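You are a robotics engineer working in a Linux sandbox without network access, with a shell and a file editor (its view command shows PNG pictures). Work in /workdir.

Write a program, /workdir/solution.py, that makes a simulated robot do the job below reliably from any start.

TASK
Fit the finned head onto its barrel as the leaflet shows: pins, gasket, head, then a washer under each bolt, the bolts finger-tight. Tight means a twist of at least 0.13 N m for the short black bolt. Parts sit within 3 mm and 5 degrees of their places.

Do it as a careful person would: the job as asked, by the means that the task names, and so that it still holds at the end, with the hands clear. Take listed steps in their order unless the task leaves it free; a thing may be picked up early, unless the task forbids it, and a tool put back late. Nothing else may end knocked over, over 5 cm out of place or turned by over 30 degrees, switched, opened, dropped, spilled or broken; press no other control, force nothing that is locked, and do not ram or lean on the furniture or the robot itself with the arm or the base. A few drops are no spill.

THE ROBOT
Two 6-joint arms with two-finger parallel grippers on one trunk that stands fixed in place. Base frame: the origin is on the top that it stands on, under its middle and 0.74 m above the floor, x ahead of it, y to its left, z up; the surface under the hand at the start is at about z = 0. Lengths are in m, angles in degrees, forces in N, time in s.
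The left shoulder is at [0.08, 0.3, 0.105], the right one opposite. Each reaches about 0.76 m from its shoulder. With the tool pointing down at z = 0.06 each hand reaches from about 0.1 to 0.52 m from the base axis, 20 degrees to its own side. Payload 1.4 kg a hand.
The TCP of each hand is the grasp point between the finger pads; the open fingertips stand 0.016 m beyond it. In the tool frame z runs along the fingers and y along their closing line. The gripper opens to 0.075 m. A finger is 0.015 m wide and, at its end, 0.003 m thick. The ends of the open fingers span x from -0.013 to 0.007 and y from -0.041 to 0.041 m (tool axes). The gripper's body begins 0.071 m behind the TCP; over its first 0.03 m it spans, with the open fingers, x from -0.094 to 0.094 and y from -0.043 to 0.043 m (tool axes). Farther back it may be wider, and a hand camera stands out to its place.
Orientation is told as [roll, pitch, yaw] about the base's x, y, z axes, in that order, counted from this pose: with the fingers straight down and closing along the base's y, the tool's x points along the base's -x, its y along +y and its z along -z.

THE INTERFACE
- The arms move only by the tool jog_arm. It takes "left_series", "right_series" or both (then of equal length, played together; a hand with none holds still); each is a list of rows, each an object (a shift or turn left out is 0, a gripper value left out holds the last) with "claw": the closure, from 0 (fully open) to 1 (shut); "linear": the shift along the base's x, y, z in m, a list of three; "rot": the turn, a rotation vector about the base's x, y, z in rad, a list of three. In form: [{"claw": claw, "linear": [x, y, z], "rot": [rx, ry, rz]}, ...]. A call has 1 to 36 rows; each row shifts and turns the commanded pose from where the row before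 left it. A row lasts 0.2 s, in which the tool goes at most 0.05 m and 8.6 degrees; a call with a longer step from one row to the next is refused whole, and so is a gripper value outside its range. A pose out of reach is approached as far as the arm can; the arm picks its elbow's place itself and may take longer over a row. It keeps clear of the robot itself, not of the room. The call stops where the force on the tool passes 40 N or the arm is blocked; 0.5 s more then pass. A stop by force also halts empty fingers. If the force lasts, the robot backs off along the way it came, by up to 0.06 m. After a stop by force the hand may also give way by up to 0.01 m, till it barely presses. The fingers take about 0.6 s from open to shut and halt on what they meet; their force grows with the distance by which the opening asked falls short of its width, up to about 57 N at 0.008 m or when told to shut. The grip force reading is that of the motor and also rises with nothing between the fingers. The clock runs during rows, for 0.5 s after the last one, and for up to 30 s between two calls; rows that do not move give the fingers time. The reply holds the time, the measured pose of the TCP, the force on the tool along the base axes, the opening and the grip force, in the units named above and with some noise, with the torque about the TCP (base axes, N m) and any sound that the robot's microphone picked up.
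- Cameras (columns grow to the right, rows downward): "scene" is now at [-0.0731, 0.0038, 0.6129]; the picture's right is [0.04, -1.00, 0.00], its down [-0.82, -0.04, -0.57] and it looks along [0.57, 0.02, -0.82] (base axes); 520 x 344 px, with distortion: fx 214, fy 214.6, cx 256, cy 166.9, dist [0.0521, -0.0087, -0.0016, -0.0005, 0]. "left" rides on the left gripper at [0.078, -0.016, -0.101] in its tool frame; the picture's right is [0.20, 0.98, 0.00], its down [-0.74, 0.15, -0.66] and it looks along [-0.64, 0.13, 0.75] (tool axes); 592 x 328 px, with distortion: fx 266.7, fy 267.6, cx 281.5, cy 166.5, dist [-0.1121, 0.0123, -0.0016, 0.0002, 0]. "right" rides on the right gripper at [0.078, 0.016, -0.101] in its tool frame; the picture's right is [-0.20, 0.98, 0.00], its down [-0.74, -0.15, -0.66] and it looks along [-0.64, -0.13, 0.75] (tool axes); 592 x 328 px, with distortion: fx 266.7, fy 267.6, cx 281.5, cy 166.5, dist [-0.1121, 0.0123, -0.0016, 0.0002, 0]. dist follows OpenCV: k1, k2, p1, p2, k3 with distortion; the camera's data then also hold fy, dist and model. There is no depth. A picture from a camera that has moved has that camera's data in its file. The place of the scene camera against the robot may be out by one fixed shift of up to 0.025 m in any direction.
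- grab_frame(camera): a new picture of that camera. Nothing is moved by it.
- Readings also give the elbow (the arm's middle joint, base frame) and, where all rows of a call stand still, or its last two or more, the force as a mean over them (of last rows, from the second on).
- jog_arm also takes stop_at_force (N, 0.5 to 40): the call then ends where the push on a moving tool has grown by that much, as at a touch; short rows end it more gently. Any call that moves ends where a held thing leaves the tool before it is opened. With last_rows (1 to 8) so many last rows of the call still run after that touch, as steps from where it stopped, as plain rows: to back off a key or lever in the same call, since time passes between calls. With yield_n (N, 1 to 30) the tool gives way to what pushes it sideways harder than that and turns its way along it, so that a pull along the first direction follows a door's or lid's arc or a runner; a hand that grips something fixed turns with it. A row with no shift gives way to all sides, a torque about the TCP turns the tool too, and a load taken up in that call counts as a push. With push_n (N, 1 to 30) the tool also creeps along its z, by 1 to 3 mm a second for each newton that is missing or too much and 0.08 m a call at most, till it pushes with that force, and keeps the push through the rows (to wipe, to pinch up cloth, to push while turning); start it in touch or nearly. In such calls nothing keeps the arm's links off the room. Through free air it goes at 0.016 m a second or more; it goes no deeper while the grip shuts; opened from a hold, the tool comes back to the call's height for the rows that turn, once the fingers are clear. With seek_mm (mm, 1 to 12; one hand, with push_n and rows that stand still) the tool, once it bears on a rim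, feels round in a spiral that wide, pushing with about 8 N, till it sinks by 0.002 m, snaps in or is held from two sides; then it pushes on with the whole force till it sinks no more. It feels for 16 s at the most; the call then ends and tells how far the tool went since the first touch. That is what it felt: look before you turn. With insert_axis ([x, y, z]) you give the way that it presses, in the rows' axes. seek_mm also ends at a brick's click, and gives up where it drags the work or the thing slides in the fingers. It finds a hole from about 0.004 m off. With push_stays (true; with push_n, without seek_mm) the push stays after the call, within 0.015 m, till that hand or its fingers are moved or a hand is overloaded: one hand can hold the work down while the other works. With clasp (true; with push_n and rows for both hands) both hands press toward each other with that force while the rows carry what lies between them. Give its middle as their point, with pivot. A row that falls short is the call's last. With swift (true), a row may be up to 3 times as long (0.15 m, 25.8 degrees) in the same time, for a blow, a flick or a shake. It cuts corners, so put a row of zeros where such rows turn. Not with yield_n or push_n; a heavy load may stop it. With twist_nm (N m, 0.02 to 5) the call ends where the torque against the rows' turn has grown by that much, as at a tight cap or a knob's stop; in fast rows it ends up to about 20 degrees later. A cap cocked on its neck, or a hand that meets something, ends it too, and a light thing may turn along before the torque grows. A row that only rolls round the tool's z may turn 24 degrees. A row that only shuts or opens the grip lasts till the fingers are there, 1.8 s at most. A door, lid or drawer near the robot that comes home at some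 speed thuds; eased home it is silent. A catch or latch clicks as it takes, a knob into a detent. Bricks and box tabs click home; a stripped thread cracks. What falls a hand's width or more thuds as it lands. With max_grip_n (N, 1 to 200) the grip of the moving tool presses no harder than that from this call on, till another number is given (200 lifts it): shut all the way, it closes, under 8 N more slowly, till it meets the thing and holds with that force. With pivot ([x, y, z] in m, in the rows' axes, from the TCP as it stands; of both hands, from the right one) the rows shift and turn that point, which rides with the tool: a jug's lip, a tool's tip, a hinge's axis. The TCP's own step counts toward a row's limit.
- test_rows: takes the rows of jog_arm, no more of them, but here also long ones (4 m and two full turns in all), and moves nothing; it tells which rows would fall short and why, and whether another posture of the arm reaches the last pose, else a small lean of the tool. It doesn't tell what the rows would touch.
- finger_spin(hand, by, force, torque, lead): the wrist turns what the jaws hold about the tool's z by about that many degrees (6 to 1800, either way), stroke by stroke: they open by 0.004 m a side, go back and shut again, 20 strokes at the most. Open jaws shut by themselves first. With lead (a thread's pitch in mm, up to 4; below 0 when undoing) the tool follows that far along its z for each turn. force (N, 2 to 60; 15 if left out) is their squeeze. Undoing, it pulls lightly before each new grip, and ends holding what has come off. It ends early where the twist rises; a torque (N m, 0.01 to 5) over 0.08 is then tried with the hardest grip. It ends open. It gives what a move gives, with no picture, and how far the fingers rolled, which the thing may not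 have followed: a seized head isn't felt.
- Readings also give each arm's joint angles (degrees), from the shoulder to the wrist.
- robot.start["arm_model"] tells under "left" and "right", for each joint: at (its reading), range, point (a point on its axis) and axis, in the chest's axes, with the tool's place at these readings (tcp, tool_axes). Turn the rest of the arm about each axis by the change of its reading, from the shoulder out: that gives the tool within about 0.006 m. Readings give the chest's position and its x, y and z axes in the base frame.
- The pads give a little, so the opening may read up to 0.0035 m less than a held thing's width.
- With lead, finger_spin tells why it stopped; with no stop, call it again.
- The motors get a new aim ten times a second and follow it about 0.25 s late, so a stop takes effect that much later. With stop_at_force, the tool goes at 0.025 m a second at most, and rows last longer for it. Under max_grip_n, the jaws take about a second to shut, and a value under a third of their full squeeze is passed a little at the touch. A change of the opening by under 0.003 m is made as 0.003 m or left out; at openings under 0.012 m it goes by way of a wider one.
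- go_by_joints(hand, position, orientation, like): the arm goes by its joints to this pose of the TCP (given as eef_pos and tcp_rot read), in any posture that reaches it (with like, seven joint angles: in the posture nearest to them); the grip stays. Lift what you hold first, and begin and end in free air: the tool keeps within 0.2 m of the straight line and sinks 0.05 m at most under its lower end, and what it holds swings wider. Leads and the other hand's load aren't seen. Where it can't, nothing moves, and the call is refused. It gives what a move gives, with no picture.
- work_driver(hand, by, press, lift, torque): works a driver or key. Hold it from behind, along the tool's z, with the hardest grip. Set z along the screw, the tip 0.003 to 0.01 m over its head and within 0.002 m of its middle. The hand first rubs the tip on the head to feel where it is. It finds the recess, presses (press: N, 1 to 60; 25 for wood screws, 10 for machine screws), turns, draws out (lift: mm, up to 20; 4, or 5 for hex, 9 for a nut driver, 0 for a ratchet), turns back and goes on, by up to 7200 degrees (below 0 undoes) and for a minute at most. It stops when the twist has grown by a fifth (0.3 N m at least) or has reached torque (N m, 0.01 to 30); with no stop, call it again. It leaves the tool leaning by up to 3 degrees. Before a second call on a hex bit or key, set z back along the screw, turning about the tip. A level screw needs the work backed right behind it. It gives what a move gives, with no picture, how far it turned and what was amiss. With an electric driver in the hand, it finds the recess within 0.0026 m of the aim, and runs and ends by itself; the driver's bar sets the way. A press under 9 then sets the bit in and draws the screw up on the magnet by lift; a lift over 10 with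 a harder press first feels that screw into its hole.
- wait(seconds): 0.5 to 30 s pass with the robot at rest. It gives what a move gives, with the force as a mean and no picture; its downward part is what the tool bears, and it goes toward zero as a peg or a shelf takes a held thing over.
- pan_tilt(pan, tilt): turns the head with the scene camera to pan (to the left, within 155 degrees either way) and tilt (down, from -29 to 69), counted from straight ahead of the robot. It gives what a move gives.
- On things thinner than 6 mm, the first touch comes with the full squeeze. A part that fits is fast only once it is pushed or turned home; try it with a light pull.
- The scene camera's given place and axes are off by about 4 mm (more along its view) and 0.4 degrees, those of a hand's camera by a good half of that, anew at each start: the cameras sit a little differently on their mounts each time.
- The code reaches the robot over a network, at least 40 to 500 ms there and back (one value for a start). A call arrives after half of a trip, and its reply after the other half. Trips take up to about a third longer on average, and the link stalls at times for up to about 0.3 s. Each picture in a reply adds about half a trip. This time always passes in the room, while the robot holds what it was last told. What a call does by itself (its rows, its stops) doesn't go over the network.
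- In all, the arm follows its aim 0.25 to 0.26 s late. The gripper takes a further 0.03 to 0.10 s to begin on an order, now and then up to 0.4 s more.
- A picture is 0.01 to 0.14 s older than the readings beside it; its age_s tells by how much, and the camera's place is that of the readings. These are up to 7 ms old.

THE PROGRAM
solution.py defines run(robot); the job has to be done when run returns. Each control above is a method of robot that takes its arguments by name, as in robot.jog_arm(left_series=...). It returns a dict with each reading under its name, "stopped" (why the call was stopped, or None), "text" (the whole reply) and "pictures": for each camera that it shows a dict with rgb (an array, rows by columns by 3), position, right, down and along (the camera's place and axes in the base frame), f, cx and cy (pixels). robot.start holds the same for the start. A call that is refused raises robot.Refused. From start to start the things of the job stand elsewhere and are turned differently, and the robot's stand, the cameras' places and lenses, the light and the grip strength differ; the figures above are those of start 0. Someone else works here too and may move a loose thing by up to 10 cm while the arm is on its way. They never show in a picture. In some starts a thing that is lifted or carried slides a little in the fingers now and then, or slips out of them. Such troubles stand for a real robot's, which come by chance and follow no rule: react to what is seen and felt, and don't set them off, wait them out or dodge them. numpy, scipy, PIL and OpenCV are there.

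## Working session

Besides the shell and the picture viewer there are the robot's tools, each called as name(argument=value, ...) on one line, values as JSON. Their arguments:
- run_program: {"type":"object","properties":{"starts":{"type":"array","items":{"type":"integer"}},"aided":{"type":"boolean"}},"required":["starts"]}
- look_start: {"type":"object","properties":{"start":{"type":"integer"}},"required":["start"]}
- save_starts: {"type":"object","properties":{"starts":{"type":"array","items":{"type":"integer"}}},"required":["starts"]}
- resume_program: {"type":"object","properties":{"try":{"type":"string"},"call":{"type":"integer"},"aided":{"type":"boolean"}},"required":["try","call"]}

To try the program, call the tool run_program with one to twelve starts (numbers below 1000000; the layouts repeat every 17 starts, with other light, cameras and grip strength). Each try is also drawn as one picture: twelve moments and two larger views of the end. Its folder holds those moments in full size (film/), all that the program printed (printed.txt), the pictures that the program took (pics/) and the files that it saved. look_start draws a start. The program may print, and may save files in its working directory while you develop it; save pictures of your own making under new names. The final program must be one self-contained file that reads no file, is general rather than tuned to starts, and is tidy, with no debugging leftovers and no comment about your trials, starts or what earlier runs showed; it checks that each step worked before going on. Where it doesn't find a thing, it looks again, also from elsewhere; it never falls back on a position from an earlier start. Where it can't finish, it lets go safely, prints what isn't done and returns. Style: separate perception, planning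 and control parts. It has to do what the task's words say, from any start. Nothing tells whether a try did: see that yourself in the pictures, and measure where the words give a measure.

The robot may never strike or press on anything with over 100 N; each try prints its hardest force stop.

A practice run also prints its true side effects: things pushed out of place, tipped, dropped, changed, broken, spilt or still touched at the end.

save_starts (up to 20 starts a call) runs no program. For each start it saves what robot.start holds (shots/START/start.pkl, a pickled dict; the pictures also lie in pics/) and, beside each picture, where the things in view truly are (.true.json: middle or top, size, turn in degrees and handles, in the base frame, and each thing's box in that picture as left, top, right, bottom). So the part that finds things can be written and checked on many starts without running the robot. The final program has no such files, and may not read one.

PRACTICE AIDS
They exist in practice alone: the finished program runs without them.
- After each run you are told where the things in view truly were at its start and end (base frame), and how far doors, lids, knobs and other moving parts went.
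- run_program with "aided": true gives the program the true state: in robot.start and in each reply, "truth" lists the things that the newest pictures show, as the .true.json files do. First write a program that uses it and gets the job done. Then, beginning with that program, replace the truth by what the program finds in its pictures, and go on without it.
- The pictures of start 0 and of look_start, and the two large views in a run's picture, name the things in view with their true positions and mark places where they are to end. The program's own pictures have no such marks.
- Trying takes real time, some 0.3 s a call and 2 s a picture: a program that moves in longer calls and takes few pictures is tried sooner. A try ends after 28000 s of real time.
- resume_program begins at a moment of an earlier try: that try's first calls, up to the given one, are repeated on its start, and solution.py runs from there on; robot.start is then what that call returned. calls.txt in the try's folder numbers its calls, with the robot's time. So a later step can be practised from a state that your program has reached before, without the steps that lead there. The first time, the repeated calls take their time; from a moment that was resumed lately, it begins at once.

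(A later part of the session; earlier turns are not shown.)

```bash
cd /workdir/dev; cat m/e_calib.py m/f_plan.py m/g_arm.py
```

```text
# ---------------------------------------------------------------- perception: calibration

class Landmark:
    """A large part that lies level at a known height."""

    def __init__(self, name, pose):
        self.name, self.pose, self.first_pose = name, pose, pose
        self.leeway = np.array([0.03, 0.03, 0.0003, 0.2])


class Calibration:
    """Fits the flaws of both arms and the landmarks' places to all sightings at once."""
    FREE = [0, 1, 2, 5]

    def __init__(self, arms):
        self.arms = arms
        self.sightings = []
        self.mount_fits = []
        self.covariance = np.diag(np.tile(FLAW_SPREAD, len(arms)) ** 2)

    def see_fingers(self, kin, picture, width):
        """Finds how the camera sits on the hand from the outline of its fingers."""
        pose, hidden = picture.pose, picture.hidden
        picture.pose, picture.hidden = np.eye(4), np.zeros_like(hidden)
        outline = finger_outline(width)
        fit = track([picture], inv(kin.mount), lambda eye: outline, spread(3, 0.12), (12, 10, 8, 6, 4, 3, 2, 2),
                    inv(kin.nominal_mount))
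        picture.pose, picture.hidden = pose, hidden
        if fit.score > 0.6:
            self.mount_fits.append((kin, untwist(inv(fit.pose @ kin.nominal_mount))))
            self.adjust()
        return fit.score > 0.6

    def add(self, kin, q, landmark, picture, fit):
        noise = inv(fit.information + np.eye(6)) * 0.5 + np.diag(spread(0.35, 0.08) ** 2)
        self.sightings.append((kin, q, landmark, inv(picture.pose) @ fit.pose, np.linalg.cholesky(inv(noise)).T))
        self.adjust()

    def columns(self, kin):
        first = self.arms.index(kin) * len(FLAWS)
        return slice(first, first + len(FLAWS))

    @staticmethod
    def sensitivity(kin, q, pose):
        """The camera's pose, and how each flaw moves what it sees of a thing, in that thing's frame."""
        frames = kin.true_links(q)
        frames[-1] = frames[-1] @ kin.mount
        local = inv(pose)
        adjoints = np.array([adjoint(local @ f) for f in frames])
        return frames[-1], -adjoints[FLAW_LINK, :, FLAW_AXIS].T

    def adjust(self, rounds=3):
        landmarks = list(dict.fromkeys(s[2] for s in self.sightings))
        flaw_count = len(self.arms) * len(FLAWS)
        for _ in range(rounds):
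            leeway = np.concatenate([FLAW_SPREAD] * len(self.arms) + [m.leeway for m in landmarks])
            drift = np.concatenate([kin.flaws - FLAW_MEAN for kin in self.arms]
                                   + [untwist(inv(m.first_pose) @ m.pose)[self.FREE] for m in landmarks])
            normal, slope = np.diag(leeway ** -2), drift * leeway ** -2
            for kin in self.arms:
                fits = [v for k, v in self.mount_fits if k is kin]
                if fits:
                    index = np.arange(len(leeway))[self.columns(kin)][FLAW_LINK == 6]
                    firmness = spread(0.25, 0.1) ** -2
                    normal[index, index] += firmness
                    slope[index] += firmness * (kin.flaws[FLAW_LINK == 6] - np.median(fits, 0))
            for kin, q, landmark, seen, whiten in self.sightings:
                rows = np.zeros((6, len(leeway)))
                camera, rows[:, self.columns(kin)] = self.sensitivity(kin, q, landmark.pose)
                rows[self.FREE, flaw_count + 4 * landmarks.index(landmark) + np.arange(4)] = 1
                misses = whiten @ untwist(inv(camera @ seen) @ landmark.pose)
                rows = whiten @ rows
                weight = 1 / np.sqrt(1 + misses @ misses / 16)
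                normal += weight * rows.T @ rows
                slope += weight * rows.T @ misses
            self.covariance = inv(normal)
            step = -self.covariance @ slope
            for kin in self.arms:
                kin.set_flaws(kin.flaws + step[self.columns(kin)])
            for landmark, (x, y, z, yaw) in zip(landmarks, step[flaw_count:].reshape(-1, 4)):
                landmark.pose = landmark.pose @ upright(x, y, z, yaw / DEG)

    def gain(self, kin, q, landmark):
        """How much a look at a landmark from these joints would teach."""
        rows = self.sensitivity(kin, q, landmark.pose)[1] / spread(0.6, 0.2)[:, None]
        columns = self.columns(kin)
        known = [self.sensitivity(kin, s[1], s[2].pose)[1] for s in self.sightings if s[0] is kin and s[2] is landmark]
        if known:
            rows[self.FREE] -= (np.mean(known, 0) / spread(0.6, 0.2)[:, None])[self.FREE]
        return np.linalg.slogdet(np.eye(6) + rows @ self.covariance[columns, columns] @ rows.T)[1]


# ---------------------------------------------------------------- planning: room to move

def skin(corners, spacing):
    """Points all over the surface of a convex body."""
    points = []
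    for a, b, c in corners[ConvexHull(corners).simplices]:
        n = int(np.ceil(max(norm(a - b), norm(b - c), norm(c - a)) / spacing))
        points += [a + (b - a) * i / n + (c - a) * j / n for i in range(n + 1) for j in range(n + 1 - i)]
    points = np.array(points)
    _, first = np.unique(np.rint(points / (0.8 * spacing)), axis=0, return_index=True)
    return np.vstack([corners, points[first]])


def box_corners(xs, ys, zs):
    return np.array(list(itertools.product(xs, ys, zs)), float)


FINGER_SKIN = np.vstack([skin(FINGER_HULLS[0], 0.004), skin(FINGER_HULLS[1], 0.009)])
BODY_SKIN = np.vstack([skin(box_corners((-0.094, 0.008), (-0.043, 0.043), (-0.071, -0.101)), 0.018),
                       skin(box_corners((-0.078, -0.01), (-0.034, 0.034), (-0.101, -0.2)), 0.025),
                       skin(box_corners((0, 0.075), (-0.025, 0.025), (-0.115, -0.135)), 0.025)])
CAMERA_SKIN = skin(box_corners((-0.022, 0.022), (-0.022, 0.022), (-0.025, 0.002)), 0.012)


class Block:
    """An obstacle: a box with rounded edges."""

    def __init__(self, pose, half, rounding=0.0):
        self.pose, self.half, self.rounding = pose, np.array(half, float), rounding
        self.inverse = inv(pose)

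    @classmethod
    def on(cls, base, x, y, low, high, half_x, half_y, rounding=0.0):
        return cls(base @ shift(x, y, (low + high) / 2),
                   np.maximum(np.array([half_x, half_y, (high - low) / 2]) - rounding, 0), rounding)

    @classmethod
    def rod(cls, a, b, radius):
        return cls(twist(np.r_[(a + b) / 2, aligning(Z + 1e-9 * X, b - a)]), (0, 0, norm(b - a) / 2), radius)

    def distance(self, points):
        beyond = np.abs(place(self.inverse, points)) - self.half
        return norm(np.maximum(beyond, 0), axis=-1) + np.minimum(beyond.max(-1), 0) - self.rounding


def least_distance(blocks, points, enough=0.04):
    middle = points.mean(0)
    radius = norm(points - middle, axis=1).max()
    near = [b for b in blocks if b.distance(middle) < radius + enough]
    return min([enough] + [b.distance(points).min() for b in near])


TABLE = Block.on(np.eye(4), 0.3, 0, -0.2, 0, 1.5, 1.5)
MAST = Block.rod(np.zeros(3), np.array([-0.05, 0, 0.65]), 0.05)


def arm_blocks(kin, q):
    """An arm from its foot to its hand, as obstacles."""
    joints = [f[:3, 3] for f in kin.true_links(q)]
    hand = kin.true(q)
    return [Block.rod(kin.base, kin.base + 0.1 * Z, 0.06), Block.rod(joints[1], joints[2], 0.045),
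            Block.rod(joints[2], joints[3], 0.055), Block.rod(joints[3], joints[4], 0.045),
            Block(hand @ shift(0.008, 0, -0.092), (0.105, 0.063, 0.108))]


class Room:
    """Tells how much room an arm has among obstacles, and finds it ways between them."""

    def __init__(self, kin, blocks, width, load=None):
        self.kin, self.blocks, self.load = kin, list(blocks), load
        self.fingers = np.vstack(both_fingers(FINGER_SKIN, width))
        self.body = np.vstack([BODY_SKIN, place(kin.nominal_mount, CAMERA_SKIN)])

    def round_hand(self, pose):
        """Room round the fingers, and round the rest of the hand."""
        return (least_distance(self.blocks, place(pose, self.fingers)),
                least_distance(self.blocks, place(pose, self.body)))

    def round_arm(self, q):
        frames = self.kin.true_links(q)
        joints = np.array([f[:3, 3] for f in frames])
        limbs = np.vstack([np.linspace(joints[2], joints[3], 7), joints[4:5]])
        own = [Block.rod(self.kin.base, self.kin.base + 0.1 * Z, 0.06), Block.rod(joints[1], joints[2], 0.045)]
        hand = place(frames[-1], np.vstack([self.body, self.fingers[::20]]))
        return min(least_distance(self.blocks, limbs, 0.09) - 0.05, least_distance(own, hand))

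    def round_all(self, q):
        pose = self.kin.true(q)
        room = min(*self.round_hand(pose), self.round_arm(q))
        return room if self.load is None else min(room, least_distance(self.blocks, place(pose, self.load)))

    def passes(self, way, wanted):
        """Whether a way keeps the wanted room, save near its ends, which may be tighter."""
        ends = [(self.kin.true(q)[:3, 3], self.round_all(q) - 0.002) for q in (way[0], way[-1])]
        for a, b in zip(way, way[1:]):
            count = int(np.abs(b - a).max() / 2.0) + 2
            for share in sorted(np.linspace(0, 1, count), key=lambda s: abs(s - 0.5)):
                q = a + (b - a) * share
                point = self.kin.true(q)[:3, 3]
                if self.round_all(q) < min([wanted] + [room + 0.2 * norm(point - end) for end, room in ends]):
                    return False
        return True

    def route(self, start, goal):
        """Joint waypoints from start to goal, lifting the arm where the direct way is tight."""
        for wanted in (0.025, 0.014):
            for up, down in sorted(itertools.product((0, 6, 14, 25, 40), repeat=2), key=sum):
                way = [start, self.lifted(start, up), self.lifted(goal, down), goal]
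                if self.passes(way, wanted):
                    return [b for a, b in zip(way, way[1:]) if np.abs(b - a).max() > 0] or [goal]
        raise Trouble("no free way for the arm")

    @staticmethod
    def lifted(q, angle):
        return np.clip(q - angle * np.array([0, 0.75, 0.25, 0, 0, 0]), np.minimum(LOWER + 3, q), np.maximum(UPPER - 3, q))


def looking_at(kin, point, heading, tilt, lean, distance, aim=-12):
    """Hand pose whose camera has a point before it, so many degrees off its axis away from the fingers."""
    pose = turn(2, heading) @ turn(0, lean) @ tool_pose((0, 0, 0), 0, tilt)
    sight = place(pose @ kin.mount @ turn(0, -aim), Z * distance)
    return shift(*(np.asarray(point) - sight)) @ pose


# ---------------------------------------------------------------- control: one arm

OPEN_WIDTH = 0.075
# By how many degrees a joint trails its aim: at no load, and for each N m of load.
FRICTION, FRICTION_PER_LOAD = np.array([0.33, 0.34, 0.3, 0.55, 0.53, 0.58]), np.array([0, 0.11, 0.1, 0.28, 0.5, 0])
DROOP = np.array([0, 0.15, 0.2, 0.07, 0, 0])
GIVE = np.array([0.72, 0.7, 0.76, 3.5, 6.0, 4.0])     # degrees for each N m
KICK_GAIN = np.array([0.6, 0.6, 0.63, 0.7, 0.62, 0.45])
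PINCH = np.array([-0.001, 0, 0.009])


class Arm:
    """Moves one arm, whose soft joints stick and lag, and takes its camera's pictures."""

    def __init__(self, robot, side):
        self.robot, self.side = robot, side
        self.kin = Kinematics(side)
        self.reading, self.play = None, np.zeros(6)
        self.note(robot.start)
        self.aim, self.aim_known = self.reading.copy(), False
        self.extra_kick = np.zeros((2, 6))
        self.weight, self.weight_at = 0.0, PINCH

    def note(self, reply):
        """Takes in a reply's readings; the rounded joint angles are sharpened by the hand's pose."""
        def value(name):
            return np.array(reply[f"{self.side}_{name}"], float)

        q = np.delete(value("joint angles"), 2)
        read = frame(Rotation.from_euler("xyz", value("tcp_rot"), degrees=True).as_matrix(), value("eef_pos"))
        weight = 1 / spread(0.05, 0.04)
        rows = np.vstack([self.kin.slopes(q) * weight[:, None], np.eye(6) / 0.04])
        misses = gap(self.kin.nominal(q), read @ FINGERS_DOWN) * weight
        q = q + np.linalg.lstsq(rows, np.r_[misses, np.zeros(6)], rcond=None)[0]
        if self.reading is not None:
            self.play = np.clip(self.play - (q - self.reading), -BACKLASH, BACKLASH)
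        self.reading, self.reply = q, reply
        self.width, self.force, self.torque = float(value("gripper_width")), value("wrist_force"), value("wrist_torque")
        return reply

    @property
    def q(self):
        return self.reading + self.play

    @property
    def pose(self):
        return self.kin.true(self.q)

    def picture(self, data=None):
        picture = Picture(data or self.robot.grab_frame(camera=self.side)["pictures"][self.side])
        picture.pose = self.pose @ self.kin.mount
        picture.hidden = picture.cover([place(self.pose, hull) for hull in hand_hulls(self.width)])
        return picture

    # -- the joints' aim

    def load(self, q):
        frames = self.kin.links(q)
        return self.weight * self.kin.levers(frames, place(frames[-1], self.weight_at))

    def band(self, q):
        """How far each joint's aim must lead it before it moves."""
        return FRICTION + FRICTION_PER_LOAD * np.abs(self.kin.torques(q) + self.load(q))

    def holding(self, q):
        """The aim at which the joints rest at q with nothing to spare on either side."""
        return q - DROOP - GIVE * self.load(q) + (self.extra_kick[0] - self.extra_kick[1]) / 2

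    def dragging(self, q, step):
        return self.holding(q) + self.band(q) * np.clip(step / 0.3, -1, 1)

    def lose_aim(self):
        self.aim, self.aim_known = self.holding(self.reading), False

    def regain_aim(self):
        """Sets the aim afresh after a call that has changed it in a way of its own."""
        if not self.aim_known:
            self.extra_kick[:] = 0
            self.aim = np.clip(self.holding(self.reading), LOWER + 1, UPPER - 1)
            pose = self.kin.nominal(self.aim)
            angles = Rotation.from_matrix((pose @ FINGERS_DOWN)[:3, :3]).as_euler("xyz", degrees=True)
            self.note(self.robot.go_by_joints(hand=self.side, position=list(pose[:3, 3]), orientation=list(angles),
                                              like=list(np.insert(self.aim, 2, 0))))
            self.aim_known = True

    def rows_to(self, start, goal, speed):
        """Rows that carry the joints' aim evenly from start to goal."""
        count = 1
        while True:
            poses = [self.kin.nominal(start + (goal - start) * i / count) for i in range(count + 1)]
            steps = np.array([gap(a, b) for a, b in zip(poses, poses[1:])])
            excess = max(norm(steps[:, :3], axis=1).max() / 0.045, norm(steps[:, 3:], axis=1).max() / 0.14) / speed
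            if excess <= 1:
                return [{"linear": list(s[:3]), "rot": list(s[3:])} for s in steps]
            count = max(count + 1, int(count * excess))

    def run(self, way, speed=1.0, width=None, **options):
        """Leads the joints' aim through waypoints; tells whether the arm was stopped on the way."""
        way = [np.clip(q, LOWER + 0.3, UPPER - 0.3) for q in way]
        speeds = np.broadcast_to(speed, len(way))
        rows = [row for a, b, v in zip([self.aim] + way, way, speeds) for row in self.rows_to(a, b, v)]
        if width is not None:
            rows[0]["claw"] = float(np.clip(1 - width / OPEN_WIDTH, 0, 1))
        self.aim = way[-1]
        for first in range(0, len(rows), 36):
            reply = self.note(self.robot.jog_arm(**{f"{self.side}_series": rows[first:first + 36]}, **options))
            if reply["stopped"] or "short by" in reply["text"]:
                self.lose_aim()
                return True
        return False

    # -- moves

    def travel(self, way, speed=0.8, width=None):
        """Goes through free air by joint waypoints."""
        self.regain_aim()
        self.extra_kick *= 0.5
        goal = way[-1]
        step = goal - ([self.reading] + way)[-2]
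        slowing = goal - step * min(1, 3 / max(np.abs(step).max(), 1e-6))
        aims = [self.holding(q) for corner in way[:-1] for q in (corner, corner)]
        aims += [self.dragging(slowing, step)] + [self.dragging(goal, step)] * 4 + [self.holding(goal)]
        if self.run(aims, [speed] * (len(aims) - 5) + [0.2, 1, 1, 1, 1], width):
            raise Trouble("the arm was stopped on its way")

    def line(self, goal, count=4):
        """Joint waypoints that lead the hand straight to a pose."""
        start = self.pose
        step = gap(start, goal)
        way = [self.kin.solve(shift(*step[:3] * i / count) @ turned_about(start, start[:3, 3], step[3:] * i / count), 0.5)
               for i in range(1, count + 1)]
        if any(q is None for q in way):
            raise Trouble("a straight move leaves the arm's reach")
        return way

    def slide(self, goal, speed=0.2, **options):
        """Moves the hand straight to a pose; tells whether it was stopped."""
        way = self.line(goal)
        steps = np.diff([self.q] + way, axis=0) * len(way)
        aims = [self.dragging(q, step) for q, step in zip(way, steps)]
        aims = [self.dragging(self.reading, steps[0])] + aims + [aims[-1]] * 2 + [self.holding(way[-1])]
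        return self.run(aims, [1] + [speed] * len(way) + [1] * 3, **options)

    def nudge(self, step):
        """Kicks the joints on by small angles, and learns how hard each has to be kicked."""
        start, sign, side = self.reading, np.sign(step), (step < 0).astype(int)
        beyond = np.minimum(np.abs(step) / KICK_GAIN, np.abs(step) + 0.4) + self.extra_kick.mean(0)
        rest = self.holding(start + step)
        kick = self.holding(start) + sign * (1.1 * self.band(start) + beyond)
        rest[0] += sign[0] * 0.8 * FRICTION[0]
        self.run([kick, kick, rest, rest])
        short = (step - (self.reading - start)) * sign
        stuck = (short > 0.75 * np.abs(step)) & (step != 0)
        lesson = np.clip(short, -0.8, 0.8) + 0.08 * stuck
        self.extra_kick[side, range(6)] += lesson
        self.extra_kick[1 - side, range(6)] -= np.where(np.abs(lesson) > 0.35, 0.5 * lesson, 0)

    def settle(self, goal, at=PINCH, slack=0.5, height_slack=1.5, twist_slack=2.0, rounds=10):
        """Brings a point on the hand within so many millimetres of where a pose would have it."""
        for _ in range(rounds):
            miss = np.r_[place(goal, at) - place(self.pose, at), gap(self.pose, goal)[3:]] / spread(1, 1)
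            if norm(miss[:2]) < slack and abs(miss[2]) < height_slack and abs(miss[5]) < twist_slack:
                return True
            slopes = self.kin.slopes(self.q, at) / spread(1, 1)[:, None]
            self.nudge(self.cheapest_step(slopes, miss, np.array([slack, slack, height_slack, 1.2, 1.2, twist_slack])))
        return False

    @staticmethod
    def cheapest_step(slopes, miss, slack):
        """The joint step that best cancels a miss, counting how unsurely each joint obeys."""
        scatter = np.array([0.13, 0.16, 0.25, 0.14, 0.09, 0.1])
        slopes, miss = slopes / slack[:, None], miss / slack
        best = np.inf, None
        for used in map(np.array, itertools.product((False, True), repeat=6)):
            if used.any():
                step = np.zeros(6)
                step[used] = np.linalg.lstsq(slopes[:, used], miss, rcond=None)[0]
                unsure = scatter * used * np.clip(0.4 + 2 * np.abs(step), 0, 1.2)
                cost = norm(slopes @ step - miss) ** 2 + norm(slopes * unsure) ** 2
                best = min(best, (cost, step), key=lambda b: b[0])
        return best[1]

    def lower(self, depth, speed=0.06):
        """Lowers the hand by its shoulder alone, so that it keeps its course; it gives way softly."""
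        step = np.array([0, -depth / self.kin.slopes(self.q, PINCH)[2, 1], 0, 0, 0, 0])
        aim = self.dragging(self.reading + step, step)
        return self.run([self.dragging(self.reading, step), aim, aim, aim], [1, speed, 1, 1])

    def grip(self, width, force=200):
        self.run([self.aim] * 4, width=width, max_grip_n=force)
        return self.width

    def follow(self, way, speed=1.0, **options):
        """Leads the joints along a curved way; tells whether the arm was stopped."""
        steps = np.gradient(np.array(way), axis=0) * 2
        aims = [self.dragging(q, step) for q, step in zip(way, steps)]
        return self.run(aims + [aims[-1], self.holding(way[-1])], speed, **options)
```

```bash
cd /workdir/dev; cat harness.py xlib.py build.sh
```

```text
# ================================================================ dev harness
import sys, pickle, time, traceback
np.set_printoptions(precision=2, suppress=True, linewidth=220)
U6 = spread(1, 1)


class Logged:
    def __init__(s, robot, n0=0):
        s.__dict__.update(robot=robot, start=robot.start, Refused=robot.Refused, n=n0, log=[('start', {}, robot.start, {})], truth=robot.start.get('truth'), t=0, job=None)

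    def __getattr__(s, name):
        if name.startswith('__'): raise AttributeError(name)
        def call(**k):
            s.n += 1
            extra = {'n': s.n}
            if s.job is not None:
                for a in s.job.arms.values(): extra[a.side] = (a.q.copy(), a.kin.flaws.copy(), a.width, a.aim.copy())
            r = getattr(s.robot, name)(**k)
            s.log.append((name, k, r, extra))
            if r.get('truth'): s.truth = r['truth']
            s.t = r.get('time_s', s.t)
            if r.get('stopped'): print('   [stop]', s.n, name, r['stopped'])
            return r
        return call

    def __reduce__(s): return (int, (s.n,))


def tr(job, name): return [o for o in job.robot.truth if name in o['name'] and 'yaw' in o]
def say(job, *a): print('[%d %.0fs]' % (job.robot.n, job.robot.t), *a, flush=True)


class DevPickler(pickle.Pickler):
    def persistent_id(s, o):
        if isinstance(o, type) and globals().get(o.__name__) is o: return o.__name__


class DevUnpickler(pickle.Unpickler):
    def persistent_load(s, name): return globals()[name]


def checkpoint(job, name):
    a = job.arms['left']; a.note(job.robot.wait(seconds=0.5))
    job.dev_truth = job.robot.truth
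    DevPickler(open('ck_%s.pkl' % name, 'wb')).dump(job); say(job, 'CHECKPOINT', name, 'call', job.robot.n)


def dev_run(robot, make, body, resume=None):
    sys.stdout = open('out.txt', 'w'); t0 = time.time()
    if resume:
        job = DevUnpickler(open(resume, 'rb')).load(); lr = Logged(robot, job.robot); job.robot = lr
        lr.truth = lr.truth or job.dev_truth
        for a in job.arms.values(): a.robot = lr
    else:
        lr = Logged(robot); job = make(lr)
    lr.job = job
    try: body(job)
    except Exception: traceback.print_exc(file=sys.stdout)
    say(job, 'end; real %.0f s' % (time.time() - t0))
    pickle.dump(lr.log, open('log.pkl', 'wb'))


class XJob:
    def __init__(s, robot):
        s.robot = robot; s.arms = {k: Arm(robot, k) for k in ('left', 'right')}
        s.cal = Calibration([a.kin for a in s.arms.values()]); s.marks = {}
        b, g, h = tr(s, 'barrel')[0], tr(s, 'head gasket')[0], tr(s, 'cylinder head')[0]
        for n, p in (('barrel', upright(*b['centre'][:2], DECK_Z, b['yaw'])), ('gasket', upright(*g['centre'][:2], GASKET_Z, g['yaw']) @ shift(0, 0.011, 0)),
                     ('head', upright(*h['centre'][:2], BOARD_Z, h['yaw']))):
            s.marks[n] = Landmark(n, p); s.marks[n].leeway = np.array([.0005, .0005, .0003, .008])
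        s.things = {}
        s.remember()

    def remember(s):
        for n in set(o['name'] for o in s.robot.truth):
            L = [o for o in s.robot.truth if o['name'] == n and 'yaw' in o]
            if len(L) >= len(s.things.get(n, [])): s.things[n] = L

    def blocks(s, arm, skip=()):
        other = [a for a in s.arms.values() if a is not arm][0]
        B = [TABLE, MAST] + arm_blocks(other.kin, other.q)
        b = s.marks['barrel'].pose
        B += [Block.on(b, 0, 0, -0.09, 0, 0.06, 0.056), Block.on(b, 0, 0, -0.09, -0.075, 0.085, 0.072)]
        if 'gasket' not in skip: B.append(Block.on(s.marks['gasket'].pose, 0, -0.011, -0.016, 0, 0.056, 0.063))
        if 'head' not in skip: B += [Block.on(s.marks['head'].pose, 0, 0, 0, 0.030, 0.056, 0.052), Block.on(s.marks['head'].pose, 0, 0, 0, 0.056, 0.014, 0.014)]
        for n, L in s.things.items():
            for o in L:
                if any(o is k for k in skip) or n in skip: continue
                P = upright(*o['centre'][:2], 0, o['yaw'])
                if n == 'leaflet': B.append(Block(P @ shift(0, 0, 0.133) @ turn(0, -25), (0.21, 0.05, 0.14)))
                elif 'board' in n:
                    B.append(Block.on(P, 0, 0, 0, 0.008, o['size'][0] / 2, o['size'][1] / 2))
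                    if 'bolt' in n: B += [Block.on(P, 0, 0.075, 0, 0.038, 0.1, 0.014)] + [Block.on(P, x, -0.021, 0, 0.016, 0.004, 0.06) for x in (0.0555, 0.1055)]
                elif n in ('locating pin', 'short black bolt', 'thick washer'):
                    r = 0.03 if o['tilt'] > 30 else o['size'][0] / 2
                    B.append(Block.on(P, 0, 0, 0, o['centre'][2] + (0.012 if o['tilt'] > 30 else o['size'][2] / 2), r, r))
        return B

    def room(s, arm, skip=(), width=None, load=None):
        return Room(arm.kin, s.blocks(arm, skip), arm.width if width is None else width, load)

    def go(s, arm, q, skip=(), load=None, **k):
        arm.travel(s.room(arm, skip, load=load).route(arm.reading, q), **k)

    def sight(s, arm, name, pic=None, add=True):
        pic = pic or arm.picture(); m = s.marks[name]
        fit = locate(pic, [m.pose], SHAPES[name])
        say(s, arm.side, name, 'score %.2f shown %.2f' % (fit.score, fit.shown), untwist(inv(m.pose) @ fit.pose) / U6)
        if fit.score > 0.6 and add: s.cal.add(arm.kin, arm.q, m, pic, fit); pic.pose = arm.pose @ arm.kin.mount
        return fit, pic

    def calibrate(s, arm, name, count, room_needed):
        m = s.marks[name]; rng = np.random.default_rng(1); kin = arm.kin
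        point = place(m.pose, (0, 0, 0.03 if name == 'head' else 0)); az = np.arctan2(*(point - kin.base)[1::-1]) / DEG
        for k in range(count):
            room = s.room(arm); C = []
            for _ in range(250):
                P = looking_at(kin, point, az + rng.uniform(-80, 80), rng.uniform(-10, 35), rng.uniform(-25, 25), rng.uniform(0.16, 0.25), rng.uniform(-15, 0))
                q = kin.solve(P, 4)
                if q is None or (P @ kin.mount)[2, 2] > -0.5: continue
                C.append((s.cal.gain(kin, q, m) - 0.004 * np.abs(q - arm.q).max() - (0.03 * norm(q[4:] - (90, 0)) if k == 0 else 0), q))
            q = next(q for g, q in sorted(C, key=lambda c: -c[0]) if room.round_all(q) > room_needed - 1e-6)
            s.go(arm, q); s.sight(arm, name)

    def park(s, arm):
        s.go(arm, np.array([-25, -5, 75, 80, 90, 0.]))

    def best(s, arm, point, tilts, skip=(), width=0.03, at=(0, 0, 0.010), headings=None, up=(0.03,), load=None):
        kin = arm.kin; room = s.room(arm, skip, width, load); az = np.arctan2(*(np.array(point) - kin.base)[1::-1]) / DEG; C = []
        for t in tilts:
            for h in (az + np.arange(-110, 111, 10) if headings is None else headings):
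                P = tool_pose(point, h, t) @ shift(*-np.array(at)); q = kin.solve(P, 4)
                if q is None or any(kin.solve(shift(0, 0, u) @ P, 3) is None for u in up): continue
                f, b = room.round_hand(P); c = min(f + 0.004, b - 0.004, room.round_arm(q), 0.012)
                C.append((c - 2e-5 * abs(wrap(h - az)) - 1e-4 * abs(t - tilts[0]), h, t, P, f, b))
        c = max(C, key=lambda c: c[0]); say(s, 'best', arm.side, 'head %.0f az %.0f tilt %.0f room %.1f %.1f' % (c[1], az, c[2], c[4] * 1e3, c[5] * 1e3), kin.solve(c[3]))
        return c[3]

    def st(s, arm, tag, goal=None):
        r = arm.reply
        say(s, tag, arm.side, arm.pose[:3, 3] * 1e3, *(() if goal is None else ('err', gap(goal, arm.pose) / U6)), 'F', arm.force, 'T', arm.torque, 'w', arm.width, r[arm.side + '_gripper_force'])
        extra = [l for l in r['text'].split('\n') if not l.startswith(('left_', 'right_', 'time_s', 'chest', 'head pan', 'left joints', 'right joints'))]
        if extra: print('      |', ' '.join(extra))

    def watch(s, arm, point, avoid=(), heading=None, dist=0.17, tilt=25):
        kin = arm.kin; room = s.room(arm); room.blocks += list(avoid); az = np.arctan2(*(np.array(point) - kin.base)[1::-1]) / DEG; C = []
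        for d in (dist, dist + 0.03, dist + 0.06, dist + 0.1):
            for h in np.arange(-60, 61, 15):
                for t in (tilt, tilt - 15, tilt + 10):
                    q = kin.solve(looking_at(kin, point, az + h, t, 0, d, -10), 4)
                    if q is not None and room.round_all(q) > 0.035: C.append((d + 3e-4 * abs(wrap(az + h - (az if heading is None else heading))) + 3e-4 * abs(t - tilt), q))
        s.go(arm, min(C, key=lambda c: c[0])[1])

    def show(s, *names):
        for n in names: say(s, n, *[(o['centre'], o['yaw'], o['tilt']) for o in tr(s, n)])

    def align(s, arm, goal, tol=0.5, at=PINCH, **k):
        n = s.robot.n; e0 = gap(goal, arm.pose) / U6; ok = arm.settle(goal, at, tol, **k)
        say(s, 'aligned', ok, s.robot.n - n, 'from', e0, 'to', (place(arm.pose, at) - place(goal, at)) * 1e3, gap(goal, arm.pose)[3:] / DEG, 'kick', arm.extra_kick.ravel().round(1))

    def sink(s, arm, mm, force=10):
        p = arm.pose; arm.lower(mm * MM); s.st(arm, 'sunk', p)

    def pick(s, arm, P, width, skip=(), up=0.03, force=200):
        s.go(arm, arm.kin.solve(shift(0, 0, up) @ P), width=width); arm.picture()
        arm.slide(P); s.align(arm, P, 1.0, height_slack=1.0); arm.picture(); arm.grip(0, force); s.st(arm, 'grip', P); arm.picture()

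    def inhand(s, arm, name, held, pic=None):
        pic = pic or arm.picture(); fit = locate(pic, [arm.pose @ held], SHAPES[name], 24); new = inv(arm.pose) @ fit.pose
        say(s, 'inhand', name, 'score %.2f shown %.2f' % (fit.score, fit.shown), untwist(inv(held) @ new) / U6); return new


def apex_pose(point, h, t, below):
    """wedge apex so far below the point, contact window centred"""
    P = tool_pose((0, 0, 0), h, t); apex = place(P, (0.006, 0, 0.0153)); d = np.array([np.cos(h * DEG), np.sin(h * DEG), 0])
    off = 0.5 * (min(below / np.tan((t + 10) * DEG), 0.0125) - below * np.tan(t * DEG))
    return shift(*(np.array(point) - apex - Z * below - d * off)) @ P
#!/bin/bash
# usage: build.sh experiment.py [extra modules]
cd /workdir/dev
cat m/a_geom.py m/c_kin.py m/d_vision.py m/b_parts.py m/e_calib.py m/f_plan.py m/g_arm.py harness.py xlib.py "$@" > ../solution.py
python3 -c "import ast;ast.parse(open('/workdir/solution.py').read())"
```

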